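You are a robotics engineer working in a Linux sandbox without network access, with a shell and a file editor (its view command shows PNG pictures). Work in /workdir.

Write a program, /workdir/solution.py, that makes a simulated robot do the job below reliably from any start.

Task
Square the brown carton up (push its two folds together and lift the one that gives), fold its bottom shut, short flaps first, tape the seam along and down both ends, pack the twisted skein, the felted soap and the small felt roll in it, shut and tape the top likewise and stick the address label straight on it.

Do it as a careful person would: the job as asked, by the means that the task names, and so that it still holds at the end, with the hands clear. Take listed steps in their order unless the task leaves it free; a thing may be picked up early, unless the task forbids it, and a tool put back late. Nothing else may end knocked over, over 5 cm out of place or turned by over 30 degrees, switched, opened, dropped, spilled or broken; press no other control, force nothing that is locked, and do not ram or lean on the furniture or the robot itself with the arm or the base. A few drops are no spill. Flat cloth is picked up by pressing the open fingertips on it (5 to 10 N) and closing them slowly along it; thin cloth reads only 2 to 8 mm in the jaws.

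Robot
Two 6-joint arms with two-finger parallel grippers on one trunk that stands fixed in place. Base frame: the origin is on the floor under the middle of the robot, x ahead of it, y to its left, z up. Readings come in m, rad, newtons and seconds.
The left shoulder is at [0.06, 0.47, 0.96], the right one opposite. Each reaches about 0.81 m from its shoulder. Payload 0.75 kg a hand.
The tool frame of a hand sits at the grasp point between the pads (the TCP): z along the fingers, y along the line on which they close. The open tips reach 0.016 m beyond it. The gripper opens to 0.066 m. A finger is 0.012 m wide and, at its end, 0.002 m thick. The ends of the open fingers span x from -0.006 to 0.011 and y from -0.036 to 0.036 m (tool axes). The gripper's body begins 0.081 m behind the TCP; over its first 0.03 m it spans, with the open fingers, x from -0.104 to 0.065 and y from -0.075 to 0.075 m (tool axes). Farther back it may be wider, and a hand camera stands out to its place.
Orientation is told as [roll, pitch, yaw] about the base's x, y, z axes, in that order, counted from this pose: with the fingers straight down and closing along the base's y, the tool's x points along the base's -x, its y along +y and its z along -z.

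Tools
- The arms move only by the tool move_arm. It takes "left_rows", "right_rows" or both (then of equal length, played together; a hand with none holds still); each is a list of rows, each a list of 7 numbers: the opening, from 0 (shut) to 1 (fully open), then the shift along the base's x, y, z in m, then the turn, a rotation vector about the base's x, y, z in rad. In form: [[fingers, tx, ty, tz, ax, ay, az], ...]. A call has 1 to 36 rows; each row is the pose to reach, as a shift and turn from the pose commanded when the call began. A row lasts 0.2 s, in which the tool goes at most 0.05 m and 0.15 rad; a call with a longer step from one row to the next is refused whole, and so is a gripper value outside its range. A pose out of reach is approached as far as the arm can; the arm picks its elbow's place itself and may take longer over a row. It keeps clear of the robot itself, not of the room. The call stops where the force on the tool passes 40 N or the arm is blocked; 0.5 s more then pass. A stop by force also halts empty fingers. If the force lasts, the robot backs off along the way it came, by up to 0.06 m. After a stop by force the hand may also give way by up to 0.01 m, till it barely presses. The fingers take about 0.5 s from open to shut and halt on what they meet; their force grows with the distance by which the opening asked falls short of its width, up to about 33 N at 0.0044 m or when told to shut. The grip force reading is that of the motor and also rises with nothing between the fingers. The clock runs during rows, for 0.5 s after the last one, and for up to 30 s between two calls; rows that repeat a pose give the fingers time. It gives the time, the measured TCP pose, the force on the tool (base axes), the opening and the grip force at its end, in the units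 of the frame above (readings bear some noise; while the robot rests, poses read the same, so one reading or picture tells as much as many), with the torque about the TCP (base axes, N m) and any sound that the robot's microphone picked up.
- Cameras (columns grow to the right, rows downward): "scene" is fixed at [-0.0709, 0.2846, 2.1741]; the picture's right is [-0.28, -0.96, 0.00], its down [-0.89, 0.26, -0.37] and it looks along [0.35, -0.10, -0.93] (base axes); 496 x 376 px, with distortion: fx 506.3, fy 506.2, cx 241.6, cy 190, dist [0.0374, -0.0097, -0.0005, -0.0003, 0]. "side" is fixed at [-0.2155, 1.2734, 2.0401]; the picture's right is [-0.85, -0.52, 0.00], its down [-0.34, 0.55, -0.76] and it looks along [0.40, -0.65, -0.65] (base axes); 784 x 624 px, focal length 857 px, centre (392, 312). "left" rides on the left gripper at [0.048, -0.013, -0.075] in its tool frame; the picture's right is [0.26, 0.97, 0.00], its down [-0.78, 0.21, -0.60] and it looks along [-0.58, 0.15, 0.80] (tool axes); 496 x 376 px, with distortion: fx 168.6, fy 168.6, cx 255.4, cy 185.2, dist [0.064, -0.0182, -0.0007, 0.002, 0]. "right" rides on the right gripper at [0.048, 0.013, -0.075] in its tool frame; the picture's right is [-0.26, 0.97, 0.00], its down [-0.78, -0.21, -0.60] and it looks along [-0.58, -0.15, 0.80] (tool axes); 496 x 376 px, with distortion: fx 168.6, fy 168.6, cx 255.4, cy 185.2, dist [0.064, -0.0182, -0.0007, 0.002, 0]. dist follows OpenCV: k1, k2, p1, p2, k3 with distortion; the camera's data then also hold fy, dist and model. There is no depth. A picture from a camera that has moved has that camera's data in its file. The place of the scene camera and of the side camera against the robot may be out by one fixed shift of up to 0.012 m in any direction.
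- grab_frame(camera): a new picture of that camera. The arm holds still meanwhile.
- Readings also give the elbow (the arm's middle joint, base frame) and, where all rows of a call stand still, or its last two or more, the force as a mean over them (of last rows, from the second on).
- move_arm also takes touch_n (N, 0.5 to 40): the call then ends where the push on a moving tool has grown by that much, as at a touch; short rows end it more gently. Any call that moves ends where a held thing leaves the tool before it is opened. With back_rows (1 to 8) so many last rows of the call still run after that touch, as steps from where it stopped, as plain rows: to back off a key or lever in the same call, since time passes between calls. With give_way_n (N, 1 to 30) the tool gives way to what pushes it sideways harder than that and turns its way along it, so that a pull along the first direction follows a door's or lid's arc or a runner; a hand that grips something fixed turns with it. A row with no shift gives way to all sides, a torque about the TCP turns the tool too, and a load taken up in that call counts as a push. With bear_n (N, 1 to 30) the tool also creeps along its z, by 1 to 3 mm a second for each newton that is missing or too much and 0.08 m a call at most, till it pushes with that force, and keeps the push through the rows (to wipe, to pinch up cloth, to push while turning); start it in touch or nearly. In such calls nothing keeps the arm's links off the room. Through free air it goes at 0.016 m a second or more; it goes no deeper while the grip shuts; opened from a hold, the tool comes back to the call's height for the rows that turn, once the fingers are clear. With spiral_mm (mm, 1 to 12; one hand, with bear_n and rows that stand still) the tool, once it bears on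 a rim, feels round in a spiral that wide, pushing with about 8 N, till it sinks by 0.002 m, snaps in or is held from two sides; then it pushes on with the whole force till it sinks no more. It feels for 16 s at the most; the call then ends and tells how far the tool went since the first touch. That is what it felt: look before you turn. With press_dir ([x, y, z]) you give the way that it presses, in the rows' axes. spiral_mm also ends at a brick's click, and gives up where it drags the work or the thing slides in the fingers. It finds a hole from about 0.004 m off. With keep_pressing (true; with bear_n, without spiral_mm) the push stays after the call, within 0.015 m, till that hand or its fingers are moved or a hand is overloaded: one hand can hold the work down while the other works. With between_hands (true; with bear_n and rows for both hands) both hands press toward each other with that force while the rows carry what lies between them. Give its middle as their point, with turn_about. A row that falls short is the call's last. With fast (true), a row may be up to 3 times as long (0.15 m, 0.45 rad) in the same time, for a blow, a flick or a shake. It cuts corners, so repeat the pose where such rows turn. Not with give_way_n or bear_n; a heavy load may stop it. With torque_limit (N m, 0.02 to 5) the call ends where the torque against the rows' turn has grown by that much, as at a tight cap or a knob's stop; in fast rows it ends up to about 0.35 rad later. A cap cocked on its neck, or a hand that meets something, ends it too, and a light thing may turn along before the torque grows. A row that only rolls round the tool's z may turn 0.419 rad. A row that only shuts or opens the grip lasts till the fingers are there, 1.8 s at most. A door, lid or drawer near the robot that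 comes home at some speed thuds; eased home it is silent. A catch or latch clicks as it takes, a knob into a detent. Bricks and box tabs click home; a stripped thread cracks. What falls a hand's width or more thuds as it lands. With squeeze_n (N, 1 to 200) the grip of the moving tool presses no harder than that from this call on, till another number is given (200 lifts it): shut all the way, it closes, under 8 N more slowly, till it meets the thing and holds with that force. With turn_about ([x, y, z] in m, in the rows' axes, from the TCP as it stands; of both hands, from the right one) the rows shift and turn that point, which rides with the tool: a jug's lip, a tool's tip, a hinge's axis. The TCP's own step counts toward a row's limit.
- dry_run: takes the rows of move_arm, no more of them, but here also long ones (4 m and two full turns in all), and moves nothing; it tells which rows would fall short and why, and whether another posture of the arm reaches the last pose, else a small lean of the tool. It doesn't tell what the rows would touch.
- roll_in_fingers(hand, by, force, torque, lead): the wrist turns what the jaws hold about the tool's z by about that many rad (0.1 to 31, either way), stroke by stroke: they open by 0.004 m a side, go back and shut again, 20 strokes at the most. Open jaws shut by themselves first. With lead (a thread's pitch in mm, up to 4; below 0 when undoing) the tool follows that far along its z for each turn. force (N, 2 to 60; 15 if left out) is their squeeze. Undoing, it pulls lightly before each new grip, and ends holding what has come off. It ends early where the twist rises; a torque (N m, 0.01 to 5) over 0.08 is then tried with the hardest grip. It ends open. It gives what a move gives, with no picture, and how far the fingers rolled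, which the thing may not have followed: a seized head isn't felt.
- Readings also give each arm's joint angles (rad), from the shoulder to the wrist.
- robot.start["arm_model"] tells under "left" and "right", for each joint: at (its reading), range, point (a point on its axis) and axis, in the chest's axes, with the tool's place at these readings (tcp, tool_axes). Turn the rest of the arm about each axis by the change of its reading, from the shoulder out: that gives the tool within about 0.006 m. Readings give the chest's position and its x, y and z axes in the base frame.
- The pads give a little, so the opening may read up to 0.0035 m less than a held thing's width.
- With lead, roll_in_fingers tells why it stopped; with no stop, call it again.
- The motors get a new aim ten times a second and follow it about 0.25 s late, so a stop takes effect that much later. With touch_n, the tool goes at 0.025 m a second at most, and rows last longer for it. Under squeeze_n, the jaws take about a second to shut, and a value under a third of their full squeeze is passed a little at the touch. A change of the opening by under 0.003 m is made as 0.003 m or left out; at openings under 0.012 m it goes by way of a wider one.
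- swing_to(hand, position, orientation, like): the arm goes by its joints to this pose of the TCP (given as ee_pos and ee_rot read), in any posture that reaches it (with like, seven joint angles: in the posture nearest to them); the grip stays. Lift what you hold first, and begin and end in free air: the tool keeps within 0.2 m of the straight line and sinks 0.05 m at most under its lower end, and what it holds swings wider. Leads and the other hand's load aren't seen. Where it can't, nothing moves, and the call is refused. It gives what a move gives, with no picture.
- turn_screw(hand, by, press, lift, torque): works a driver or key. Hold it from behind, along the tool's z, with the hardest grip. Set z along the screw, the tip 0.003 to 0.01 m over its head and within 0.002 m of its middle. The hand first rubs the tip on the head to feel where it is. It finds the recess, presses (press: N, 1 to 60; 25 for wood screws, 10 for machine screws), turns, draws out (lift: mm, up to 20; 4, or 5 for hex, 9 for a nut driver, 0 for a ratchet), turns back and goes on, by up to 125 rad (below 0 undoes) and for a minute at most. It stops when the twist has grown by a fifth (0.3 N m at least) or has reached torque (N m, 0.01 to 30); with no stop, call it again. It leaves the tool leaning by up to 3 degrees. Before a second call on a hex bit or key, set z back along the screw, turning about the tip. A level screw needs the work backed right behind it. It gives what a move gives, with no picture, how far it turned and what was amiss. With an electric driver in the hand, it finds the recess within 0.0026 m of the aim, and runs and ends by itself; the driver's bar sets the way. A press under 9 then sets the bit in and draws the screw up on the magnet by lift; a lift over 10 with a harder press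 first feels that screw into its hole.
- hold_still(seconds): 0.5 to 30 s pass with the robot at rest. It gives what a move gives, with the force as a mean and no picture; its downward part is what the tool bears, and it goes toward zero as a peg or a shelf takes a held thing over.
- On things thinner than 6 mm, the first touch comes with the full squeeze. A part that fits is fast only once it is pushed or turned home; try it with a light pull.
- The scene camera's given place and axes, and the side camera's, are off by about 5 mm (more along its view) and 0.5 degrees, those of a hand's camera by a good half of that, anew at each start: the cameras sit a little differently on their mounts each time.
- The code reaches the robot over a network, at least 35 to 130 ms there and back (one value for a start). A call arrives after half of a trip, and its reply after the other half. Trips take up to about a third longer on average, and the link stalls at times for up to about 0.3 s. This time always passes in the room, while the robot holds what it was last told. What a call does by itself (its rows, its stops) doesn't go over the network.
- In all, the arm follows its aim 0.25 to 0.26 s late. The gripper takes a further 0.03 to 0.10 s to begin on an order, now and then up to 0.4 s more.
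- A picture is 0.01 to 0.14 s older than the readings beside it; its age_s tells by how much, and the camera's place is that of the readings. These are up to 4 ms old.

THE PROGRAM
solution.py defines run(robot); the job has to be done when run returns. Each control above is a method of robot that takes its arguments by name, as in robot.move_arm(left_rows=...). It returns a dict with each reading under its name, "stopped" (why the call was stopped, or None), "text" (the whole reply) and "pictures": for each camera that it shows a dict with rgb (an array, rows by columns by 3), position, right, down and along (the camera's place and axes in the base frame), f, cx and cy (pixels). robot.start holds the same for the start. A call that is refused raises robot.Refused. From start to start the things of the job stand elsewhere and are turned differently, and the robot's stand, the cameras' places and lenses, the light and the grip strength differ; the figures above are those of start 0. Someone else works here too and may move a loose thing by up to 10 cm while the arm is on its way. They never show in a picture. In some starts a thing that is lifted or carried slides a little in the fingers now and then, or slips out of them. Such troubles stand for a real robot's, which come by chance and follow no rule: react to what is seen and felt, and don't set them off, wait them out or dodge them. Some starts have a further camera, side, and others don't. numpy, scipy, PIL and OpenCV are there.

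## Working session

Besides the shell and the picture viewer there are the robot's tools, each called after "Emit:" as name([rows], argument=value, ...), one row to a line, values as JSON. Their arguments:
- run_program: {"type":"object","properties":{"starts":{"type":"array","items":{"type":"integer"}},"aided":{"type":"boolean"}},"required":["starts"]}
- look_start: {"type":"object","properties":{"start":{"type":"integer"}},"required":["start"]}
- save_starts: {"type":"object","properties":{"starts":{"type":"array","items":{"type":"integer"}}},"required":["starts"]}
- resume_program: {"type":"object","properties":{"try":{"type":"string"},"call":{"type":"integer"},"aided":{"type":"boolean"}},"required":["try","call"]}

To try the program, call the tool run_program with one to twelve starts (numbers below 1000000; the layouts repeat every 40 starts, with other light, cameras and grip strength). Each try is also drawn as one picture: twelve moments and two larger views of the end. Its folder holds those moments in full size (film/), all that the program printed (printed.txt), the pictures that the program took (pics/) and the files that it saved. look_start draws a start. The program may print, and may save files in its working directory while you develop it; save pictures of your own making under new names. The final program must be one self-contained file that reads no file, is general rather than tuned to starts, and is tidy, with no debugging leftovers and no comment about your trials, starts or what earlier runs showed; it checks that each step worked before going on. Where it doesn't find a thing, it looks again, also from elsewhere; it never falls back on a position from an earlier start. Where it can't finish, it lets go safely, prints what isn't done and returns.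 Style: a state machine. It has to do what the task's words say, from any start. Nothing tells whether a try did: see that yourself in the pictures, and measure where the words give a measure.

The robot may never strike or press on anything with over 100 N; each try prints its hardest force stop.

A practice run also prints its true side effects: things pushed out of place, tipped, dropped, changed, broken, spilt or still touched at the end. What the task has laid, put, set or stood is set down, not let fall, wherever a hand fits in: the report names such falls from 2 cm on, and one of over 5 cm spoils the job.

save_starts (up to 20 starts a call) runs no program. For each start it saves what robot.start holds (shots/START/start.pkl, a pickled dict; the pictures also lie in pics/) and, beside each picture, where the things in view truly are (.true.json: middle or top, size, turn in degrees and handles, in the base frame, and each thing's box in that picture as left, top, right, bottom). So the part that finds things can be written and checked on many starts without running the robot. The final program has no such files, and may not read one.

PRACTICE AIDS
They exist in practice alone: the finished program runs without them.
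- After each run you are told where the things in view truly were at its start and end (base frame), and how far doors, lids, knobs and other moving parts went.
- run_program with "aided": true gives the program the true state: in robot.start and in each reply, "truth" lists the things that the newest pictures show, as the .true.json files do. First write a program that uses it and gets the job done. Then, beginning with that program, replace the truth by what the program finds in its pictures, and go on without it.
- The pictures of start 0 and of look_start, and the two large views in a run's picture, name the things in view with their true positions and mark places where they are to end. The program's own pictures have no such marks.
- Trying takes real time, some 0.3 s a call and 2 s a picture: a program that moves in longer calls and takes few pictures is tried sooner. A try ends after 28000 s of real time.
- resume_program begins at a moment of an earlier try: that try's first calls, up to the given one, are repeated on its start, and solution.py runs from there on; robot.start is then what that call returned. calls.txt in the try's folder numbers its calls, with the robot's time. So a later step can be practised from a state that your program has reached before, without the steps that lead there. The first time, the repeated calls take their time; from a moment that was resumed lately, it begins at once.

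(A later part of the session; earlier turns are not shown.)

```bash
cd /workdir; wc dev/src/*; cat dev/src/a_base.py
```

```text
   495   2828  21965 dev/src/a_base.py
   468   3377  25970 dev/src/b_eyes.py
   720   5367  41503 dev/src/c_job.py
     6     15    121 dev/src/d_run.py
    16    131    984 dev/src/t1.py
    12     88    654 dev/src/x1.py
    17    110    809 dev/src/x2.py
     9     44    333 dev/src/x3.py
   162   1177   9647 dev/src/z_dbg.py
  1905  13137 101986 total
"""Squares, tapes, packs, shuts and labels a carton with two arms.

Lengths are in metres, forces in newtons and angles in degrees, except joint angles and rotation vectors (rad).
"""
import collections
import contextlib
import itertools
import math
import re

import cv2
import numpy as np
from scipy.optimize import least_squares
from scipy.spatial.transform import Rotation

X, Y, Z = np.eye(3)
NONE = np.zeros(3)
DOWN = np.diag([-1.0, 1.0, -1.0])
TIP, JAWS = 0.016, 0.066
TABLE = 0.74
LONG, SHORT, HIGH, FLAP, BOARD = 0.21, 0.14, 0.101, 0.07, 0.0035


class Trouble(Exception):
    """A step cannot be finished."""


class Stopped(Trouble):
    """The robot ended a motion early."""


# ---------------------------------------------------------------- geometry

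def vec(*a):
    return np.array(a, float)


def norm(v):
    return math.sqrt(np.dot(v, v))


def unit(v):
    return np.asarray(v, float) / norm(v)


def units(v):
    return v / (np.linalg.norm(v, axis=-1, keepdims=True) + 1e-12)


def sin(degrees):
    return math.sin(math.radians(degrees))


def cos(degrees):
    return math.cos(math.radians(degrees))


def ramp(x, x0, x1, y0, y1):
    return float(np.interp(x, [x0, x1], [y0, y1]))


def turn(rv):
    return cv2.Rodrigues(np.asarray(rv, float))[0]


def rot(axis, degrees):
    return turn(unit(axis) * math.radians(degrees))


def rotvec(R):
    return Rotation.from_matrix(R).as_rotvec()


def heading(degrees):
    return vec(cos(degrees), sin(degrees), 0)


def azimuth(v):
    return math.degrees(math.atan2(v[1], v[0]))


def wrap(angle, period=360.0):
    return (angle + period / 2) % period - period / 2


def level(p, z=TABLE):
    return vec(p[0], p[1], z)


def lean(toward, tilt, roll=0.0):
    """Tool axes with the fingers tilted from straight down toward a heading, then rolled."""
    return rot(Z, toward) @ rot(Y, -tilt) @ DOWN @ rot(Z, roll)


def tip_at(point, R, grip=None, push=None):
    """A way point that puts the middle between the fingertips at a point."""
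    return point - TIP * R[:, 2], R, grip, push


def block(middle, yaw, size):
    """An obstacle: middle, axes and half sizes."""
    return np.asarray(middle, float), rot(Z, yaw), np.asarray(size, float) / 2


def between(low, high):
    return block(np.add(low, high) / 2, 0, np.subtract(high, low))


def overlap(balls, blocks):
    """How deep any of the balls (rows of x, y, z, radius) lies in any of the blocks."""
    deepest = 0.0
    for middle, axes, half in blocks:
        out = np.abs((balls[:, :3] - middle) @ axes) - half
        gap = np.linalg.norm(np.maximum(out, 0), axis=1) + np.minimum(out.max(axis=1), 0) - balls[:, 3]
        deepest = max(deepest, -gap.min())
    return deepest


# ---------------------------------------------------------------- arms

class Arm:
    """Kinematics, corrected readings and the running command of one arm."""

    JOINTS = [0, 1, 3, 4, 5, 6]
    FRICTION = vec(0.0018, 0.0104, 0.0068, 0.0039, 0.0031, 0.0031)
    SAG = vec(0.0, 0.0375, 0.0174, 0.006, 0.051, 0.0)
    GIVE = 1 / vec(70, 250, 230, 80, 150, 80)
    BODY = np.array([[0, y, -0.095, 0.02] for y in (-0.06, -0.03, 0, 0.03, 0.06)]
                    + [[0, 0, z, 0.042] for z in (-0.125, -0.16, -0.2)]
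                    + [[0.05, 0, -0.088, 0.018], [-0.06, 0, -0.115, 0.028], [-0.095, 0, -0.112, 0.028]])

    def __init__(self, name, start):
        self.name, self.side = name, 1 if name == "left" else -1
        model, chest = start["arm_model"][name], np.array(start["chest position"])
        self.q0 = np.array(model["at"])[self.JOINTS]
        self.range = np.array(model["range"])[self.JOINTS]
        self.points = np.array(model["point"])[self.JOINTS] + chest
        self.axes = np.array([unit(model["axis"][k]) for k in self.JOINTS])
        self.p0 = np.array(model["tcp"]) + chest
        self.R0 = Rotation.from_matrix(np.array(model["tool_axes"]).T).as_matrix()
        tcp, _, points, axes = self.fk(np.zeros(6))
        self.shoulder, self.upper = points[1], points[2] - points[1]
        self.fore, self.hand = norm(points[4] - points[2]), norm(tcp - points[4])
        self.signs = np.sign(axes.sum(axis=1))
        self.offset, self.shift = np.zeros(6), np.zeros(3)
        self.grip, self.drag, self.push, self.load = 1.0, np.zeros(6), NONE, np.zeros((0, 4))
        self.holds = None
        self.read(start)
        self.adopt()
        self.cmd = self.command(self.p, self.R, self.q)

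    def read(self, reply):
        self.raw = (np.array(reply[self.name + "_ee_pos"], float),
                    Rotation.from_euler("xyz", reply[self.name + "_ee_rot"]).as_matrix() @ DOWN,
                    np.array(reply[self.name + "_joint angles"], float)[self.JOINTS])
        self.force = np.array(reply[self.name + "_force"], float)
        self.width = reply[self.name + "_width"]
        self.correct()

    def correct(self):
        """The true pose: the joints stand off their readings by fixed amounts."""
        p, R, q = self.raw
        self.q = q + self.offset
        (p0, R0), (p1, R1) = self.fk(q)[:2], self.fk(self.q)[:2]
        self.p, self.R = p + p1 - p0 + self.shift, R1 @ R0.T @ R

    def adopt(self):
        """Take the measured pose as the aim."""
        self.aim, self.aim_q = (self.p.copy(), self.R.copy()), self.q.copy()

    @property
    def tip(self):
        return self.p + TIP * self.R[:, 2]

    @property
    def miss(self):
        return norm(self.p - self.aim[0]) + 0.05 * norm(rotvec(self.R @ self.aim[1].T))

    def fk(self, q):
        R, t, points, axes = np.eye(3), NONE, np.empty((6, 3)), np.empty((6, 3))
        for k in range(6):
            points[k], axes[k] = R @ self.points[k] + t, R @ self.axes[k]
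            R = R @ turn(self.axes[k] * (q[k] - self.q0[k]))
            t = points[k] - R @ self.points[k]
        return R @ self.p0 + t, R @ self.R0, points, axes

    def pose(self, q):
        p, R = self.fk(q)[:2]
        return p + self.shift, R

    def postures(self, p, R):
        """Both sets of joint angles that give this pose, and how far the wrist is beyond full stretch."""
        reach = p - self.shift - self.hand * R[:, 2] - self.shoulder
        upper, fore = norm(self.upper), self.fore
        beyond = norm(reach) - 0.993 * (upper + fore)
        span = norm(reach) - max(beyond, 0.0)
        bend = math.acos(max(-1.0, (span ** 2 - upper ** 2 - fore ** 2) / (2 * upper * fore)))
        slope = math.acos(reach[2] / norm(reach)) - math.atan2(fore * math.sin(bend), upper + fore * math.cos(bend))
        waist, crank = math.atan2(reach[1], reach[0]), math.atan2(self.upper[0], self.upper[2])
        M = turn(-Y * (slope + bend)) @ turn(-Z * waist) @ R
        roll, spin = math.atan2(M[1, 2], M[0, 2]), math.atan2(M[2, 1], -M[2, 0])
        pitch = math.atan2(math.hypot(M[0, 2], M[1, 2]), M[2, 2])
        both = [vec(waist, slope - crank, bend + crank, roll + k * math.pi, pitch * (1 - 2 * k), spin + k * math.pi)
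                for k in (0, 1)]
        return [wrap(q * self.signs, 2 * math.pi) for q in both], beyond

    def follow(self, p, R, near):
        """The posture nearest to a given one, whatever the joints' ranges."""
        both, beyond = self.postures(p, R)
        return near + min((wrap(q - near, 2 * math.pi) for q in both), key=norm), beyond

    def room(self, q):
        """How far each joint is from the end of its range."""
        return np.minimum(q - self.offset - self.range[:, 0], self.range[:, 1] - q + self.offset)

    def ik(self, p, R, near=None):
        """The posture for a pose, and by how much it fails to give it."""
        q, beyond = self.follow(p, R, self.aim_q if near is None else near)
        inside = np.clip(q, *(self.range.T + self.offset))
        return inside, max(beyond, 0.0) + 0.2 * norm(q - inside)

    def command(self, p, R, q):
        """The pose to ask for, so that the soft joints come to rest at p, R."""
        at, axes_now, points, axes = self.fk(q)
        lever = np.cross(axes, at - 0.1 * axes_now[:, 2] - points) @ Z
        dq = self.drag + self.SAG * lever + self.GIVE * (np.cross(axes, at - points) @ self.push) - self.offset
        there, axes_there = self.fk(q + dq)[:2]
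        return p - self.shift + there - at, axes_there @ axes_now.T @ R

    def row(self, p, R, gain):
        """Advance the aim to p, R and give the pose to ask for."""
        q, miss = self.ik(p, R)
        if miss > 0.002:
            p, R = self.pose(q)
        self.drag = np.clip(self.drag + gain * (q - self.aim_q), -self.FRICTION, self.FRICTION)
        self.aim, self.aim_q = (p, R), q
        return self.command(p, R, q)

    def halt(self, row, reset):
        """A stop leaves the command on the row's line as far along as the tool got, or resets it to hold the tool there."""
        (p0, _), (p1, R1) = row
        along = unit(p1 - p0) if norm(p1 - p0) > 1e-5 else NONE
        self.push = NONE
        self.adopt()
        self.cmd = p0 + along * np.clip(np.dot(self.raw[0] - p0, along), 0.0, norm(p1 - p0)), R1
        if reset:
            self.cmd = self.command(self.p, self.R, self.q)

    def learn(self, gain):
        """In free air, what the tool misses its aim by is put down to the command."""
        (p, R), (cp, cR) = self.aim, self.cmd
        self.cmd = cp + gain * (self.p - p), turn(gain * rotvec(self.R @ R.T)) @ cR

    def steer(self, axis, point=NONE):
        """Likewise, but only along one axis and for a point that rides with the tool."""
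        miss = self.p + self.R @ point - self.aim[0] - self.aim[1] @ point
        self.cmd = self.cmd[0] + 0.7 * np.dot(miss, axis) * axis, self.cmd[1]

    def balls(self, p, R, grip=None):
        """The hand as balls; with an opening also its fingers and what they hold."""
        local = self.BODY
        if grip is not None:
            fingers = [[0.002, k * (grip * JAWS / 2 + y), z, r] for k in (1, -1)
                       for y, z, r in ((0.002, 0.01, 0.007), (0.006, -0.012, 0.013), (0.012, -0.04, 0.022))]
            local = np.vstack([local, fingers, self.load])
        return np.column_stack([p + local[:, :3] @ R.T, local[:, 3]])

    def blocks(self):
        """The hand and forearm, where they are aimed, as obstacles for the other arm."""
        p, R = self.aim
        points = self.fk(self.aim_q)[2]
        spans = [((-0.02, -0.077, -0.115), (0.02, 0.077, -0.076)), ((-0.12, -0.025, -0.14), (0.066, 0.025, -0.08)),
                 ((-0.04, -0.04, -0.24), (0.04, 0.04, -0.1)),
                 ((-0.02, -0.02 - self.grip * JAWS / 2, -0.08), (0.025, 0.02 + self.grip * JAWS / 2, -0.02))]
        hand = [(p + R @ np.add(low, high) / 2, R, np.subtract(high, low) / 2) for low, high in spans]
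        return hand + [block(points[4] + (points[2] - points[4]) * k, 0, [0.07] * 3) for k in (0.2, 0.4, 0.6)]

    def rate(self, poses):
        """What it costs to lead the tool through these poses, and the best posture to begin in."""
        rated = []
        for first in self.postures(*poses[0][:2])[0]:
            q, worst, moved = first, 0.0, 0.3 * norm(first - self.aim_q) + 2 * (first[4] * self.aim_q[4] < 0)
            for p, R, *_ in poses:
                last, (q, beyond) = q, self.follow(p, R, q)
                tight = np.maximum(0.0, 0.2 - self.room(q))
                worst = max(worst, 100 * max(0.0, beyond) + 20 * max(0.0, beyond + 0.03) + 20 * np.dot(tight, tight)
                            + 6 * max(0.0, 0.25 - abs(q[4])))
                moved += abs(q[3] - last[3])
            rated.append((worst + 0.1 * moved, first))
        return min(rated, key=lambda r: r[0])


class Hands:
    """Moves one arm or both through way points, each (position, axes, opening, push); None keeps a part."""

    PACE = vec(16, 16, 14, 9, 10, 9)

    def __init__(self, robot):
        self.robot, self.heard = robot, ""
        self.L, self.R = Arm("left", robot.start), Arm("right", robot.start)
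        self.solid = {"table": [between((0.15, -1, 0), (1, 1, TABLE))],
                      "stand": [between((-0.5, -0.7, 0), (0.195, 0.7, 0.833))],
                      "shoulders": [block(arm.shoulder - 0.04 * Z, 0, (0.16, 0.16, 0.2)) for arm in (self.L, self.R)]}

    def other(self, arm):
        return self.R if arm is self.L else self.L

    @staticmethod
    def fill(ways, now, step, swing):
        """Cut the ways into rows of equal number."""
        rows = {arm: [] for arm in ways}
        for i in range(max(map(len, ways.values()))):
            goal = {}
            for arm, way in ways.items():
                given = (*way[min(i, len(way) - 1)], None, None, None)
                goal[arm] = tuple(old if new is None else new for old, new in zip(now[arm], given))
            turns = {arm: rotvec(goal[arm][1] @ now[arm][1].T) for arm in ways}
            n = max(max(norm(goal[arm][0] - now[arm][0]) / step, norm(turns[arm]) / swing,
                        norm(goal[arm][3] - now[arm][3]) / 2.5) for arm in ways)
            n = max(1, math.ceil(n - 1e-6))
            for arm in ways:
                (p, R, _, push), (target, _, grip, pushed) = now[arm], goal[arm]
                rows[arm] += [(p + (target - p) * k, turn(turns[arm] * k) @ R, grip, push + (pushed - push) * k)
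                              for k in np.arange(1, n + 1) / n]
            now = goal
        return rows

    def go(self, ways, step=0.03, swing=0.11, free=False, gain=5.0, **options):
        """Raises Stopped where the robot ends the motion early. free: the hands end in free air."""
        ways = {arm: [way] if isinstance(way, tuple) else list(way) for arm, way in ways.items()}
        rows = self.fill(ways, {arm: (*arm.aim, arm.grip, arm.push) for arm in ways}, step, swing)
        done = 0
        while done < len(next(iter(rows.values()))):
            asked, lists = {}, {}
            for arm in ways:
                asked[arm], lists[arm.name + "_rows"] = [arm.cmd], []
                for p, axes, arm.grip, arm.push in rows[arm][done:done + 36]:
                    (cp, cR), (lp, lR) = arm.row(p, axes, gain), asked[arm][-1]
                    shift, rv = cp - lp, rotvec(cR @ lR.T)
                    cp = lp + shift / max(1.0, norm(shift) / 0.049)
                    cR = turn(rv / max(1.0, norm(rv) / 0.147)) @ lR
                    asked[arm].append((cp, cR))
                    row = (arm.grip, *(cp - arm.cmd[0]), *rotvec(cR @ arm.cmd[1].T))
                    lists[arm.name + "_rows"].append([float(v) for v in row])
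                arm.cmd = asked[arm][-1]
            reply = self.robot.move_arm(**lists, **options)
            self.note(reply)
            why = reply["stopped"]
            for arm in ways:
                if f"{arm.name} hand out of reach" in reply["text"] and not why and arm.miss > 0.04:
                    arm.halt(asked[arm][-2:], True)
                    raise Stopped(f"the {arm.name} hand does not get there")
            if not why:
                done += 36
                continue
            found = re.search(r"row (\d+)", why)
            played = int(found.group(1)) if found else 1
            for arm in ways:
                arm.halt(asked[arm][played - 1:played + 1], "measured one" in why)
                arm.grip = rows[arm][done + played - 1][2]
            if "left the tool" not in why or any(arm.holds and arm.name + " hand" in why for arm in (self.L, self.R)):
                raise Stopped(why)
            done += played
        if free:
            for arm in ways:
                arm.learn(0.5)

    def note(self, reply):
        self.L.read(reply)
        self.R.read(reply)
        self.heard += "".join(re.findall(r"heard:(.*)", reply["text"]))

    def jaws(self, arms, grip, push=None):
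        """Open or shut the fingers where they stand; a hard squeeze may count as a block, and is then finished."""
        for arm in arms:
            arm.holds, arm.load = None, np.zeros((0, 4))
        for _ in range(2):
            with contextlib.suppress(Stopped):
                return self.go({arm: [(None, None, grip, push)] * 4 for arm in arms})

    def settle(self, *arms, within=0.0015):
        """Correct hands that are in free air till they rest at their aims."""
        for _ in range(3):
            off = [arm for arm in arms if arm.miss > within]
            if not off:
                return
            for arm in off:
                arm.learn(0.9)
                arm.aim_q = arm.ik(arm.p, arm.R)[0]
            self.go({arm: arm.aim for arm in off}, gain=12.0)

    def creep(self, goals, steps):
        """Move level in short steps, and correct the height after each."""
        starts = {arm: arm.aim[0] for arm in goals}
        for k in np.arange(1, steps + 1) / steps:
            self.go({arm: (level(starts[arm] + k * (p - starts[arm]), p[2]), *more) for arm, (p, *more) in goals.items()}, step=0.004)
            for arm in goals:
                arm.steer(Z)

    def lower(self, arm, depth):
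        """Go down in steps by at most this much, till the hand lags because something bears it."""
        lag = arm.p[2] - arm.aim[0][2]
        for _ in range(round(depth / 0.007)):
            self.go({arm: (arm.aim[0] - 0.007 * Z,)})
            if arm.p[2] - arm.aim[0][2] > lag + 0.005:
                return

    def obstacles(self, arm, ignore=()):
        found = [] if "hand" in ignore else self.other(arm).blocks()
        return found + [b for name, blocks in self.solid.items() if name not in ignore for b in blocks]

    def rate(self, arm, way, ignore=()):
        """What a way costs in reach, joint room and overlap of the hand's body with things."""
        poses = self.fill({arm: way}, {arm: (*way[0][:2], arm.grip, NONE)}, 0.05, 0.25)[arm]
        cost, first = arm.rate(poses)
        balls = np.vstack([arm.balls(p, R) for p, R, *_ in poses])
        return cost + 80 * overlap(balls, self.obstacles(arm, ignore)), first

    def choose(self, arm, options, way_for, ignore=()):
        """Of options (dislike, arguments for way_for), the arguments of the cheapest way, its posture and its cost."""
        best = None
        for dislike, *arguments in sorted(options, key=lambda o: o[0]):
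            if best and dislike >= best[2]:
                break
            cost, first = self.rate(arm, way_for(*arguments), ignore)
            if not best or dislike + cost < best[2]:
                best = arguments, first, dislike + cost
        return best

    def enter(self, arm, options, way_for, ignore=()):
        """Travel to the first point of the cheapest way and give its arguments."""
        arguments, first, _ = self.choose(arm, options, way_for, ignore)
        self.travel({arm: way_for(*arguments)[0]}, {arm: first})
        return arguments

    def route(self, arm, goal, q, grip):
        """Postures that lead to q with least overlap: directly, over higher points or by the arm's own side."""
        blocks, widest = self.obstacles(arm), max(grip, arm.grip)

        def raised(pose, near, up, back):
            return arm.ik(pose[0] + up * Z + back * unit(level(arm.shoulder - pose[0], 0)), pose[1], near)[0]

        def steps(stops, pace):
            out = []
            for a, b in zip([arm.aim_q] + stops, stops):
                n = max(1, math.ceil(np.abs((b - a) * pace).max()))
                out += [a + (b - a) * k / n for k in range(1, n + 1)]
            return out

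        def cost(stops):
            balls = np.vstack([arm.balls(*arm.pose(s), widest) for s in steps(stops, self.PACE * 0.7)])
            return overlap(balls + vec(0, 0, 0, 0.008), blocks)

        lifts = ((0.08, 0.0), (0.16, 0.06))
        starts = [[]] + [[raised(arm.aim, arm.aim_q, *lift)] for lift in lifts]
        ends = [[]] + [[raised(goal, q, *lift)] for lift in lifts]
        aside = np.r_[arm.ik(vec(0.3, 0.36 * arm.side, 1.1), lean(0, 20))[0][:3], (arm.aim_q + q)[3:] / 2]
        routes = [a + middle + b + [q] for middle in ([], [aside]) for a in starts for b in ends]
        floor = max(overlap(arm.balls(*pose[:2], widest) + vec(0, 0, 0, 0.008), blocks) for pose in (arm.aim, goal))
        best = None
        for stops in sorted(routes, key=lambda stops: len(steps(stops, self.PACE))):
            depth = cost(stops)
            if not best or depth < best[0] - 0.002:
                best = depth, stops
            if depth <= floor + 0.001:
                break
        return steps(best[1], self.PACE)

    def flip(self, arm, q):
        """Rows cannot lead the wrist through its straight position, but a swing by the joints can."""
        p, R = arm.command(*arm.pose(q), q)
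        reply = self.robot.swing_to(hand=arm.name, position=p.tolist(), like=np.insert(q - arm.offset, 2, 0.0).tolist(),
                                    orientation=Rotation.from_matrix(R @ DOWN).as_euler("xyz").tolist())
        self.note(reply)
        arm.aim, arm.aim_q, arm.cmd = arm.pose(q), q, (p, R)
        if reply["stopped"]:
            arm.halt([arm.cmd] * 2, True)
            raise Stopped(reply["stopped"])

    def travel(self, goals, postures=None):
        """Go by the joints to way points in free air."""
        ways = {}
        for arm, goal in goals.items():
            p, R, grip, push = (*goal, None, None)[:4]
            q = arm.ik(p, R, (postures or {}).get(arm, arm.rate([goal])[1]))[0]
            route = [arm.aim_q] + self.route(arm, goal, q, arm.grip if grip is None else grip)
            ways[arm] = [(*arm.pose(s), grip, push) for s in route]
            if q[4] * arm.aim_q[4] < 0:
                bends = np.sign(q[4]) * np.array(route)[:, 4]
                before = max(np.flatnonzero(bends < -0.3), default=0)
                after = min(before + np.flatnonzero(bends[before:] > 0.3), default=len(route) - 1)
                self.go({arm: ways[arm][:before + 1]}, step=0.045, swing=0.14)
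                self.flip(arm, route[after])
                ways[arm] = ways[arm][after:]
        self.go(ways, step=0.045, swing=0.14, free=True)
```

```bash
cd /workdir; cat dev/src/b_eyes.py
```

```text
# ---------------------------------------------------------------- pictures

CARD = vec(170, 136, 99)
# Lowest and highest hue, saturation and brightness, once the carton has been made to look like CARD.
COLOURS = {"purple": ((240, 0.22, 30), (325, 1, 300)), "pink": ((335, 0.3, 120), (376, 1, 400)),
           "green": ((80, 0.28, 45), (140, 1, 300)), "teal": ((152, 0.34, 55), (200, 1, 300)),
           "orange": ((15, 0.58, 50), (42, 1, 400)), "white": ((0, 0, 150), (360, 0.17, 600))}
# Parts of things: colour, height, middle, half sizes, corner radius, and half the width of a paper band round it.
PARTS = {"skein": [("purple", 0.018, (0, 0), (0.075, 0.018), 0.016, 0.018)],
         "roll": [("green", 0.019, (0, 0), (0.065, 0.019), 0.004, 0.018)],
         "soap": [("pink", 0.016, (0, 0), (0.041, 0.027), 0.018, 0.012)],
         "gun": [("teal", 0.054, (0.04, 0.0085), (0.037, 0.037), 0.037, 0), ("teal", 0.029, (-0.093, -0.018), (0.06, 0.012), 0.004, 0)],
         "label": [("white", 0.075, (0, 0), (0.057, 0.038), 0, 0)]}


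class View:
    """One picture, with the place of its camera."""

    def __init__(self, picture, camera, arm=None, gain=1.0):
        self.rgb, self.camera, self.arm, self.gain = np.ascontiguousarray(picture["rgb"]), camera, arm, gain
        self.given = np.array(picture["position"], float), np.column_stack([picture[k] for k in ("right", "down", "along")])
        self.K = np.array([[picture["f"], 0, picture["cx"]], [0, picture.get("fy", picture["f"]), picture["cy"]], [0, 0, 1]])
        self.dist = np.array(picture.get("dist", np.zeros(5)), float)
        if arm:
            self.raw, self.model = arm.raw, arm.fk(arm.raw[2])[:2]
        smooth = cv2.GaussianBlur(self.rgb.astype(np.float32), (0, 0), 0.8)
        self.log = np.log(smooth + 10)
        bright, dull = smooth.max(axis=2), smooth.min(axis=2)
        grey = ((bright < 115) & (bright - dull < 0.18 * bright + 5)).astype(np.uint8)
        self.robot = cv2.dilate(cv2.morphologyEx(grey, cv2.MORPH_OPEN, np.ones((4, 4))), np.ones((5, 5)))
        self.position, self.axes = self.given
        self.responses = {}

    def place(self, mount):
        """Correct the camera's place for its mount (turn, shift) and for the offsets of the arm that bears it."""
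        position, axes = self.given
        position, axes = position + axes @ mount[3:], axes @ turn(mount[:3])
        if self.arm:
            (p, _, q), (p0, R0) = self.raw, self.model
            p1, R1 = self.arm.pose(q + self.arm.offset)
            position, axes = p + p1 - p0 + R1 @ R0.T @ (position - p), R1 @ R0.T @ axes
        self.position, self.axes = position, axes
        return self

    def project(self, points):
        local = (points - self.position) @ self.axes
        depth = np.maximum(local[..., 2], 1e-6)
        x, y = local[..., 0] / depth, local[..., 1] / depth
        k1, k2, p1, p2, k3 = self.dist
        r2 = np.minimum(x * x + y * y, 4.0)
        scale = 1 + r2 * (k1 + r2 * (k2 + r2 * k3))
        u = (x * scale + 2 * p1 * x * y + p2 * (r2 + 2 * x * x)) * self.K[0, 0] + self.K[0, 2]
        v = (y * scale + 2 * p2 * x * y + p1 * (r2 + 2 * y * y)) * self.K[1, 1] + self.K[1, 2]
        return np.where((r2 < 4.0)[..., None], np.stack([u, v], axis=-1), -1e3)

    def bearings(self, pixels):
        """Directions in the camera's own axes."""
        flat = cv2.undistortPoints(np.asarray(pixels, float).reshape(-1, 1, 2), self.K, self.dist)[:, 0]
        return units(np.column_stack([flat, np.ones(len(flat))]))

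    def on_plane(self, pixels, z):
        rays = self.bearings(pixels) @ self.axes.T
        return self.position + rays * ((z - self.position[2]) / np.minimum(rays[:, 2:], -1e-3))

    @staticmethod
    def at(image, pixels, outside=0):
        column, row = np.rint(pixels[..., 0]).astype(int), np.rint(pixels[..., 1]).astype(int)
        inside = (column > 1) & (row > 1) & (column < image.shape[1] - 2) & (row < image.shape[0] - 2)
        values = image[row * inside, column * inside]
        values[~inside] = outside
        return values

    def clear(self, pixels):
        return self.at(self.robot, pixels, 1) == 0

    def mask(self, colour):
        """Which pixels have this colour; dark print counts as part of white paper."""
        hsv = cv2.cvtColor((cv2.GaussianBlur(self.rgb, (0, 0), 0.6) * self.gain).astype(np.float32), cv2.COLOR_RGB2HSV)
        low, high = COLOURS[colour]
        hsv[..., 0] = (hsv[..., 0] - low[0]) % 360 + low[0]
        mask = ((hsv >= low) & (hsv <= high)).all(axis=2).astype(np.uint8)
        if colour == "white":
            cv2.drawContours(mask, cv2.findContours(mask, cv2.RETR_EXTERNAL, cv2.CHAIN_APPROX_SIMPLE)[0], -1, 1, -1)
        return mask

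    def shows(self, colour, points):
        """1 where points have this colour, -1 where they have another, 0 where they can't be seen."""
        pixels = self.project(points)
        return np.where(self.at(self.mask(colour), pixels) > 0, 1.0, -1.0 * self.clear(pixels))

    def sees(self, points, panels):
        """Which points no panel (corner and two sides) hides."""
        seen = np.ones(len(points), bool)
        away = np.linalg.norm(points - self.position, axis=1)
        for corner, a, b in panels:
            inverse = np.linalg.inv(np.column_stack([a, b, np.cross(a, b)]))
            eye, ray = inverse @ (self.position - corner), (points - self.position) @ inverse.T
            k = -eye[2] / np.where(np.abs(ray[:, 2]) < 1e-9, 1e-9, ray[:, 2])
            hit = eye[:2] + k[:, None] * ray[:, :2]
            seen &= ~((k > 0) & ((1 - k) * away > 0.008) & (np.abs(hit - 0.5) < 0.51).all(axis=1))
        return seen

    def across(self, points, tangents):
        """Pixels of points on edges, and the directions across these edges."""
        pixels = self.project(points)
        along = units(self.project(points + 0.001 * tangents) - pixels)
        return pixels, along[..., ::-1] * [1, -1]

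    def edges(self, shape, window):
        """For the shape's points that show an edge within the window: their numbers and the planes that hold the edges."""
        points, tangents, panels = shape
        pixels, normals = self.across(points, tangents)
        which = np.flatnonzero(self.clear(pixels) & self.sees(points, panels))
        if not len(which):
            return which, np.zeros((0, 3)), 0
        pixels, normals = pixels[which], normals[which]
        width = np.clip(window * self.K[0, 0] / np.linalg.norm(points[which] - self.position, axis=1), 1.2, 9.0)[:, None]
        steps = np.arange(-16, 16.1, 0.5)
        line = (pixels[:, None] + steps[:, None] * normals[:, None]).astype(np.float32)
        profile = cv2.remap(self.log, line[..., 0], line[..., 1], cv2.INTER_LINEAR, borderMode=cv2.BORDER_REPLICATE)
        slope = np.linalg.norm(np.gradient(profile, axis=1), axis=2) * self.clear(line)
        weight = np.minimum(slope, 0.12) * np.exp(-0.5 * (steps / width) ** 2)
        found = weight.max(axis=1) > 0.018
        off = (weight ** 4 @ steps) / ((weight ** 4).sum(axis=1) + 1e-20)
        spot, along = pixels + off[:, None] * normals, normals[:, ::-1] * [1, -1]
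        return which[found], units(np.cross(self.bearings(spot), self.bearings(spot + along)))[found], len(which)

    def gaps(self, points, planes):
        """How far points lie off the planes of their edges, in units of the expected error."""
        local = (points - self.position) @ self.axes
        return (local * planes).sum(axis=1) / (0.0008 + 0.3 * np.linalg.norm(local, axis=1) / self.K[0, 0])

    def response(self, spread):
        """For six directions, how much of an edge lies within so many pixels, over what is usual around."""
        if spread in self.responses:
            return self.responses[spread]
        gx, gy = (cv2.Sobel(self.log, -1, *order, scale=0.125) for order in ((1, 0), (0, 1)))
        slopes = [np.linalg.norm(gx * cos(a) + gy * sin(a), axis=2) for a in range(0, 180, 30)]
        size = 2 * int(spread) + 1
        maps = []
        for k, slope in enumerate(slopes):
            edge = np.clip((slope - slopes[k - 3] - 0.008) / 0.05, 0, 1) * (self.robot == 0)
            edge = cv2.GaussianBlur(cv2.dilate(edge.astype(np.float32), np.ones((size, size))), (0, 0), 0.5 + 0.5 * spread)
            maps.append((edge - cv2.blur(edge, (8 * size + 9,) * 2)) * (self.robot == 0))
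        return self.responses.setdefault(spread, np.stack(maps, axis=-1))

    def match(self, response, points, tangents):
        """The response at points on edges."""
        pixels, normals = self.across(points, tangents)
        bins = np.rint(np.arctan2(normals[..., 1], normals[..., 0]) / math.radians(30)).astype(int) % 6
        return np.take_along_axis(self.at(response, pixels), bins[..., None], axis=-1)[..., 0]


def soften(residuals, scale):
    """Residuals whose squares grow only slowly beyond the scale, so that strays count little."""
    return scale * np.sign(residuals) * np.sqrt(np.log1p((residuals / scale) ** 2))


def outline(lines, panels=()):
    """A shape: points along lines (start, end, number of points), their directions, and the panels that may hide them."""
    points = [a + np.outer((np.arange(n) + 0.5) / n, b - a) for a, b, n in lines]
    return np.vstack(points), np.vstack([np.tile(unit(b - a), (n, 1)) for a, b, n in lines]), list(panels)


def moved(shape, t, R):
    points, tangents, panels = shape
    return points @ R.T + t, tangents @ R.T, [(R @ c + t, R @ a, R @ b) for c, a, b in panels]


def placed(shape, x, y, yaw):
    return moved(shape, vec(x, y, TABLE), rot(Z, yaw))


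def search(shape, views, guess, span, turn_span, step):
    """The places (x, y, yaw) on the table around a guess where a shape meets most edges, the best first."""
    offsets = np.arange(-span, span + 1e-6, step)
    shifts = np.array([(dx, dy, 0) for dx in offsets for dy in offsets])
    yaws = guess[2] + np.arange(-turn_span, turn_span + 1e-6, 400 * step)
    scores = np.zeros((len(yaws), len(shifts)))
    for view in views:
        response = view.response(min(4, int(0.6 * step * view.K[0, 0] / norm(view.position - level(guess)))))
        for k, yaw in enumerate(yaws):
            points, tangents, panels = placed(shape, *guess[:2], yaw)
            seen = np.flatnonzero(view.sees(points, panels))[::2]
            scores[k] += view.match(response, points[seen] + shifts[:, None], tangents[seen]).sum(axis=1)
    peaks = []
    for flat in np.argsort(-scores, axis=None)[:300]:
        k, i = divmod(flat, len(shifts))
        peak = vec(guess[0] + shifts[i, 0], guess[1] + shifts[i, 1], yaws[k])
        if all(norm((peak - other) * vec(1, 1, 0.002)) > 2.5 * step for other in peaks):
            peaks.append(peak)
    return peaks[:3]


def refine(shape_of, start, spread, views, windows=(0.007, 0.004, 0.003, 0.002)):
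    """Fit the numbers of a shape to the edges in the views. Also gives the share of its visible points that lie on one."""
    start, spread, y, share = np.array(start, float), np.array(spread, float), np.zeros(len(start)), 0.0
    for window in windows:
        shape = shape_of(start + y * spread)
        found = [view.edges(shape, window) for view in views]

        def gaps(y):
            points = shape_of(start + y * spread)[0]
            return np.concatenate([view.gaps(points[which], planes) for view, (which, planes, _) in zip(views, found)])

        y = least_squares(lambda y: np.r_[soften(gaps(y), 1.5), 2 * y], y, max_nfev=5).x
        share = (np.abs(gaps(y)) < 1.5).sum() / (sum(f[2] for f in found) + 20)
    return start + y * spread, share


def stencil(part, yaw, cell, size):
    """Weights on a grid: 1 on the turned part, -1 in a margin round it."""
    _, _, middle, half, radius, band = part
    steps = cell * np.arange(-size, size + 1)
    local = np.abs(np.stack(np.meshgrid(steps, steps, indexing="ij"), axis=-1) @ rot(Z, yaw)[:2, :2] - middle)
    out = local - half + radius
    gap = np.linalg.norm(np.maximum(out, 0), axis=2) + np.minimum(out.max(axis=2), 0) - radius
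    weight = np.interp(gap, [-0.004, 0.004, 0.009, 0.013], [1, -1, -1, 0])
    return (weight * (local[..., 0] >= band)).astype(np.float32)


def spot(name, views, guess, span):
    """The place (x, y, yaw) of a thing on the table within a span of a guess, by its colours; and how well it shows."""
    parts = PARTS[name]
    radius = max(norm(np.abs(part[2]) + part[3]) for part in parts) + 0.013
    place, yaws = vec(*guess[:2], 0), np.arange(-90, 90, 7.5)
    for cell, span in ((0.005, span), (0.002, 0.016)):
        size, reach = round(radius / cell), round(span / cell)
        steps = cell * np.arange(-size - reach, size + reach + 1)
        grid = np.stack(np.meshgrid(place[0] + steps, place[1] + steps, [TABLE], indexing="ij"), axis=-1)[:, :, 0]
        scores, whole = 0.0, 0.0
        for part in parts:
            shown = np.array([view.shows(part[0], grid + part[1] * Z) for view in views])
            seen = np.abs(shown).sum(axis=0)
            evidence = ((shown.sum(axis=0) + seen) / (2 * seen + 1e-6) - 0.3 * (seen > 0)).astype(np.float32)
            stencils = [stencil(part, place[2] + yaw, cell, size) for yaw in yaws]
            scores = scores + np.array([cv2.matchTemplate(evidence, s, cv2.TM_CCORR) for s in stencils])
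            whole += (stencils[0] * ((stencils[0] > 0) - 0.3)).sum()
        weight = np.maximum(0.0, scores - scores.max() + (1e-6 if cell > 0.002 else 0.04) * whole)
        shifts = steps[size:-size]
        place += [np.sum(weight * axis) / weight.sum() for axis in (shifts[:, None], shifts, yaws[:, None, None])]
        yaws = np.arange(-15, 15.1, 1.5)
    return place, scores.max() / whole


def flat_carton():
    """The flat carton about the middle of its lower long wall; x runs from its left fold to its right fold."""
    lines = [(vec(-0.105, -0.05, 0.004), vec(-0.105, 0.05, 0.004), 8), (vec(0.245, -0.05, 0.008), vec(0.245, 0.05, 0.008), 8)]
    for k in (1, -1):
        for (x0, y0), (x1, y1), z, n in (((-0.1, 0.1215), (0.03, 0.1215), 0.002, 10), ((0.04, 0.1215), (0.24, 0.1215), 0.011, 16),
                                         ((-0.1015, 0.055), (-0.1015, 0.115), 0.004, 6), ((0.035, 0.055), (0.035, 0.115), 0.01, 6),
                                         ((0.2415, 0.055), (0.2415, 0.115), 0.008, 6)):
            lines.append((vec(x0, k * y0, z), vec(x1, k * y1, z), n))
    return outline(lines)


def find_flat(views, guess, span, turn_span):
    """The place of the flat carton, and how well it shows."""
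    flat = flat_carton()
    best = sorted(views, key=lambda v: -v.clear(v.project(placed(flat, *guess)[0])).sum())[:5]
    return max((refine(lambda x: placed(flat, *x), peak, (0.02, 0.02, 5), views)
                for peak in search(flat, best, guess, span, turn_span, 0.012)), key=lambda fit: fit[1])


FAR, LEFT, NEAR, RIGHT = range(4)


class Carton:
    """The squared carton. Its numbers: x, y, heading of the far end, shear, and the angles of the upper flaps."""

    # How it is turned from standing, how high the middle of its walls lies and how far it reaches below that.
    POSES = {"lying": (rot(X, 90), 0.074, 0.1205), "bottom up": (np.eye(3), 0.1215, 0.1205),
             "on end": (rot(Y, -90), 0.109, 0.052), "upright": (np.eye(3), 0.052, 0.052)}

    def __init__(self, pose, x, y, yaw, shear=0.0):
        self.pose, self.numbers = pose, vec(x, y, yaw, shear, 0, 0, 0, 0)
        self.attitude, self.lift, self.foot = self.POSES[pose]

    @property
    def middle(self):
        return level(self.numbers, TABLE + self.lift)

    @property
    def top(self):
        return self.middle + 0.053 * Z

    @property
    def yaw(self):
        return self.numbers[2]

    @property
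    def flaps(self):
        return self.numbers[4:]

    @staticmethod
    def creases(shear):
        """For each flap: the middle of its crease, half the crease's run, and the direction into the carton."""
        end, across = (LONG / 2 + 0.002) * X, (SHORT / 2 + 0.002) * heading(90 + shear)
        return [(k * middle + (HIGH / 2 - lower) * Z, k * run, k * inward) for k in (1, -1)
                for middle, run, inward, lower in ((end, across, -heading(shear), 0.004), (across, end, -Y, 0.0))]

    def crease(self, flap):
        """The middle of a crease, its direction, the direction into the carton and that of the flap when it stands."""
        axes, (middle, run, inward) = rot(Z, self.yaw) @ self.attitude, self.creases(self.numbers[3])[flap]
        return self.middle + axes @ middle, axes @ unit(run), axes @ inward, axes @ Z

    def on_flap(self, flap, angle, radius, off=0.0):
        """A point so far from the crease and so far off the outer face."""
        middle, _, inward, up = self.crease(flap)
        return middle + (radius * sin(angle) - off * cos(angle)) * inward + (radius * cos(angle) + off * sin(angle)) * up

    def shape(self, numbers, only=None):
        """Its edges, or only those of one flap."""
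        lines, panels, creases = [], [], self.creases(numbers[3])
        for flap, (middle, run, inward) in enumerate(creases):
            angle, n = numbers[4 + flap], round(norm(run) / 0.008)
            out, half, foot = FLAP * (sin(angle) * inward + cos(angle) * Z), run - BOARD * unit(run), level(middle, -self.foot)
            panels += [(middle - half, 2 * half, out), (foot - run, 2 * run, middle - foot)]
            if only == flap or only is None and (flap % 2 or min(numbers[5], numbers[7]) < 75):
                lines += [(middle + out - half, middle + out + half, n)]
                lines += [(middle + k * half + 0.15 * out, middle + k * half + out, 5) for k in (1, -1)]
            if only is None:
                corner = foot + run * (-1) ** flap - 0.0012 * (inward + creases[(flap + 1) % 4][2])
                lines += [(foot - run - 0.0017 * inward, foot + run - 0.0017 * inward, n), (middle - half, middle + half, n // 2),
                          (corner, level(corner, HIGH / 2), round((self.foot + HIGH / 2) / 0.013))]
        lift = self.lift * (cos(numbers[3]) if self.pose == "lying" else 1.0)
        return placed(moved(outline(lines, panels), lift * Z, self.attitude), *numbers[:3])

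    def blocks(self):
        return [(c + (a + b) / 2, np.column_stack([unit(a), unit(b), unit(np.cross(a, b))]), vec(norm(a), norm(b), BOARD) / 2)
                for c, a, b in self.shape(self.numbers)[2]]

    def fit(self, views, span, doubt):
        """Its numbers as the views show them, and how well they show. doubt: how far each flap's angle may be out."""
        def scan(numbers, index, offsets, only):
            def score(offset):
                points, tangents, panels = self.shape(numbers + offset * np.eye(8)[index], only)
                return sum(v.match(v.response(1 if v.arm else 0), points, tangents)[v.sees(points, panels)].sum() for v in views)
            numbers[index] += max(offsets, key=score)

        fits, body = [], moved(self.shape(np.r_[0, 0, 0, self.numbers[3:]]), -TABLE * Z, np.eye(3))
        for peak in search(body, views, self.numbers[:3], span, 8 + 200 * span, 0.006 if span < 0.05 else 0.012):
            numbers = refine(self.shape, np.r_[peak, self.numbers[3:]], (0.02, 0.02, 8, 15) + (1,) * 4, views, (0.012, 0.008))[0]
            for flap in np.flatnonzero(doubt):
                scan(numbers, 4 + flap, np.arange(-doubt[flap], doubt[flap] + 1, 4.0), flap)
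            fits.append(refine(self.shape, numbers, (0.02, 0.02, 8, 10) + (8,) * 4, views, (0.005, 0.003, 0.002)))
        return max(fits, key=lambda fit: fit[1])


HANDLE, ROLLER, HUB = vec(-0.05, -0.018, 0), vec(0.1415, -0.0505, 0), vec(0.04, 0.0085, 0)


def find_held_gun(view, p, R):
    """The tape gun's origin and axes in the frame of the tool at p, R that holds it, and how well it shows."""
    lines = [(HUB + 0.024 * Z + r * heading(a - 4), HUB + 0.024 * Z + r * heading(a + 4), 1) for r in (0.037, 0.054) for a in range(0, 360, 8)]
    lines += [(vec(-0.11, v, 0.013), vec(-0.021, v, 0.013), 14) for v in (-0.0285, -0.0075)]
    shape = outline(lines + [(vec(-0.017, -0.025, 0.013), vec(-0.017, -0.011, 0.013), 6)])

    def seat(x):
        axes = lean(0, x[0], 180).T @ turn(np.radians([x[1], 0, x[2]]))
        return -axes @ (HANDLE + x[3:]), axes

    view.robot[:] = 0
    x, share = max((refine(lambda x: moved(moved(shape, *seat(x)), p, R), (tilt, 0, 0, 0, 0, 0), (8, 3, 3, 0.01, 0.003, 0.005),
                           [view], (0.01, 0.006, 0.004, 0.002, 0.0015)) for tilt in (25, 35, 45, 55)), key=lambda fit: fit[1])
    return seat(x), share


def matches(views):
    """Pairs of bearings to the same features: numbers of the two views and the bearing in each."""
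    sift, matcher, features, rows = cv2.SIFT_create(nfeatures=1200, contrastThreshold=0.02), cv2.BFMatcher(), [], []
    for view in views:
        grey = cv2.resize(cv2.cvtColor(view.rgb, cv2.COLOR_RGB2GRAY), None, fx=2, fy=2, interpolation=cv2.INTER_CUBIC)
        spots, codes = sift.detectAndCompute(grey, cv2.resize(1 - view.robot, None, fx=2, fy=2))
        features.append((view.bearings(np.array([s.pt for s in spots]) / 2 - 0.25), codes) if len(spots) > 10 else None)
    for i, j in itertools.combinations(range(len(views)), 2):
        if features[i] is None or features[j] is None:
            continue
        pairs = [a for a, b in matcher.knnMatch(features[i][1], features[j][1], k=2) if a.distance < 0.7 * b.distance]
        a, b = features[i][0][[m.queryIdx for m in pairs]], features[j][0][[m.trainIdx for m in pairs]]
        good = np.abs(np.cross(a @ views[i].axes.T, b @ views[j].axes.T) @ unit(views[j].position - views[i].position)) < 0.12
        if good.sum() >= 8:
            rows += [(i, j, *x, *y) for x, y in zip(a[good], b[good])][::1 + good.sum() // 50]
    return np.array(rows)


class Eyes:
    """Takes pictures and works out where the cameras and the hands truly are."""

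    def __init__(self, hands):
        self.hands = hands
        self.mounts = {camera: np.zeros(6) for camera in ("left", "right", "scene")}
        self.gains = dict.fromkeys(self.mounts, 1.0)

    def look(self, arm=None):
        camera = arm.name if arm else "scene"
        picture = self.hands.robot.grab_frame(camera=camera)["pictures"][camera]
        return View(picture, camera, arm, self.gains[camera]).place(self.mounts[camera])

    def look_all(self):
        return [self.look(self.hands.L), self.look(self.hands.R), self.look()]

    def calibrate(self, views):
        """Fit joint offsets, camera mounts and the flat carton's place to features and edges; gives that place."""
        arms, pairs, flat = (self.hands.L, self.hands.R), matches(views), flat_carton()
        first, second = pairs[:, 0].astype(int), pairs[:, 1].astype(int)
        per_arm = [0.02] * 3 + [0.07] * 3 + [0.004] * 3 + [0.005] * 3 + [0.003] * 3
        spread = np.array(per_arm * 2 + [0.01] * 3 + [0.012] * 3 + [0.05, 0.05, 10])
        base = np.zeros(len(spread))

        def apply(y):
            x = base + y * spread
            for arm, part in zip(arms, (x[:15], x[15:30])):
                arm.offset, arm.shift, self.mounts[arm.name] = part[:6], part[6:9], part[9:]
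            self.mounts["scene"] = x[30:36]
            for view in views:
                view.place(self.mounts[view.camera])
            return x[36:]

        def residuals(y, scale, found=None):
            points = placed(flat, *apply(y))[0]
            places, axes = np.array([v.position for v in views]), np.array([v.axes for v in views])
            a, b = np.einsum("nij,nj->ni", axes[first], pairs[:, 2:5]), np.einsum("nij,nj->ni", axes[second], pairs[:, 5:])
            na, nb = np.cross(places[second] - places[first], a), np.cross(places[second] - places[first], b)
            parts = [soften((na * b).sum(axis=1) / np.sqrt((na ** 2 + nb ** 2).sum(axis=1)) / 0.003, scale), 2 * y]
            if found:
                gaps = [v.gaps(points[which], planes) for v, (which, planes, _) in zip(views, found)]
                return np.concatenate(parts + [soften(np.concatenate(gaps), scale)])
            drift = [np.mean([v.position - v.given[0] for v in views if v.arm is arm], axis=0) / 0.002 for arm in arms]
            return np.concatenate(parts + drift)

        y = np.zeros(len(spread))
        for scale in (10, 3, 1.5):
            y = least_squares(residuals, y, args=(scale,), max_nfev=8).x
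        apply(y)
        base[36:], share = find_flat(views, (0.44, 0.12, -90), 0.24, 48)
        for window in (0.01, 0.006, 0.003, 0.002):
            shape = placed(flat, *apply(y))
            found = [view.edges(shape, window * (1.5 if view.arm is None else 1)) for view in views]
            y = least_squares(residuals, y, args=(1.5, found), max_nfev=5).x
        place = apply(y)
        for arm in arms:
            arm.correct()
            arm.adopt()
        self.balance(views, place)
        return place, share

    def balance(self, views, place):
        """Even out each camera's brightness and colour cast on the flat carton."""
        face = outline([(vec(-0.1, y, 0.008), vec(0.24, y, 0.008), 16) for y in (-0.09, -0.03, 0.03, 0.09)])
        points, seen = placed(face, *place)[0], {camera: [np.zeros((0, 3))] for camera in self.gains}
        for view in views:
            pixels = view.project(points)
            seen[view.camera].append(view.at(view.rgb, pixels)[view.clear(pixels)])
        for camera, colours in seen.items():
            if sum(map(len, colours)) > 10:
                self.gains[camera] = CARD / np.median(np.vstack(colours), axis=0)
        for view in views:
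            view.gain = self.gains[view.camera]


def table_front(views):
    """The x of the table's front edge."""
    xs = np.arange(0.16, 0.45, 0.003)
    points = np.array([[(x, y, TABLE) for y in np.arange(-0.4, 0.5, 0.015)] for x in xs])
    return xs[np.argmax(sum(view.match(view.response(1), points, Y).sum(axis=1) for view in views))]
```

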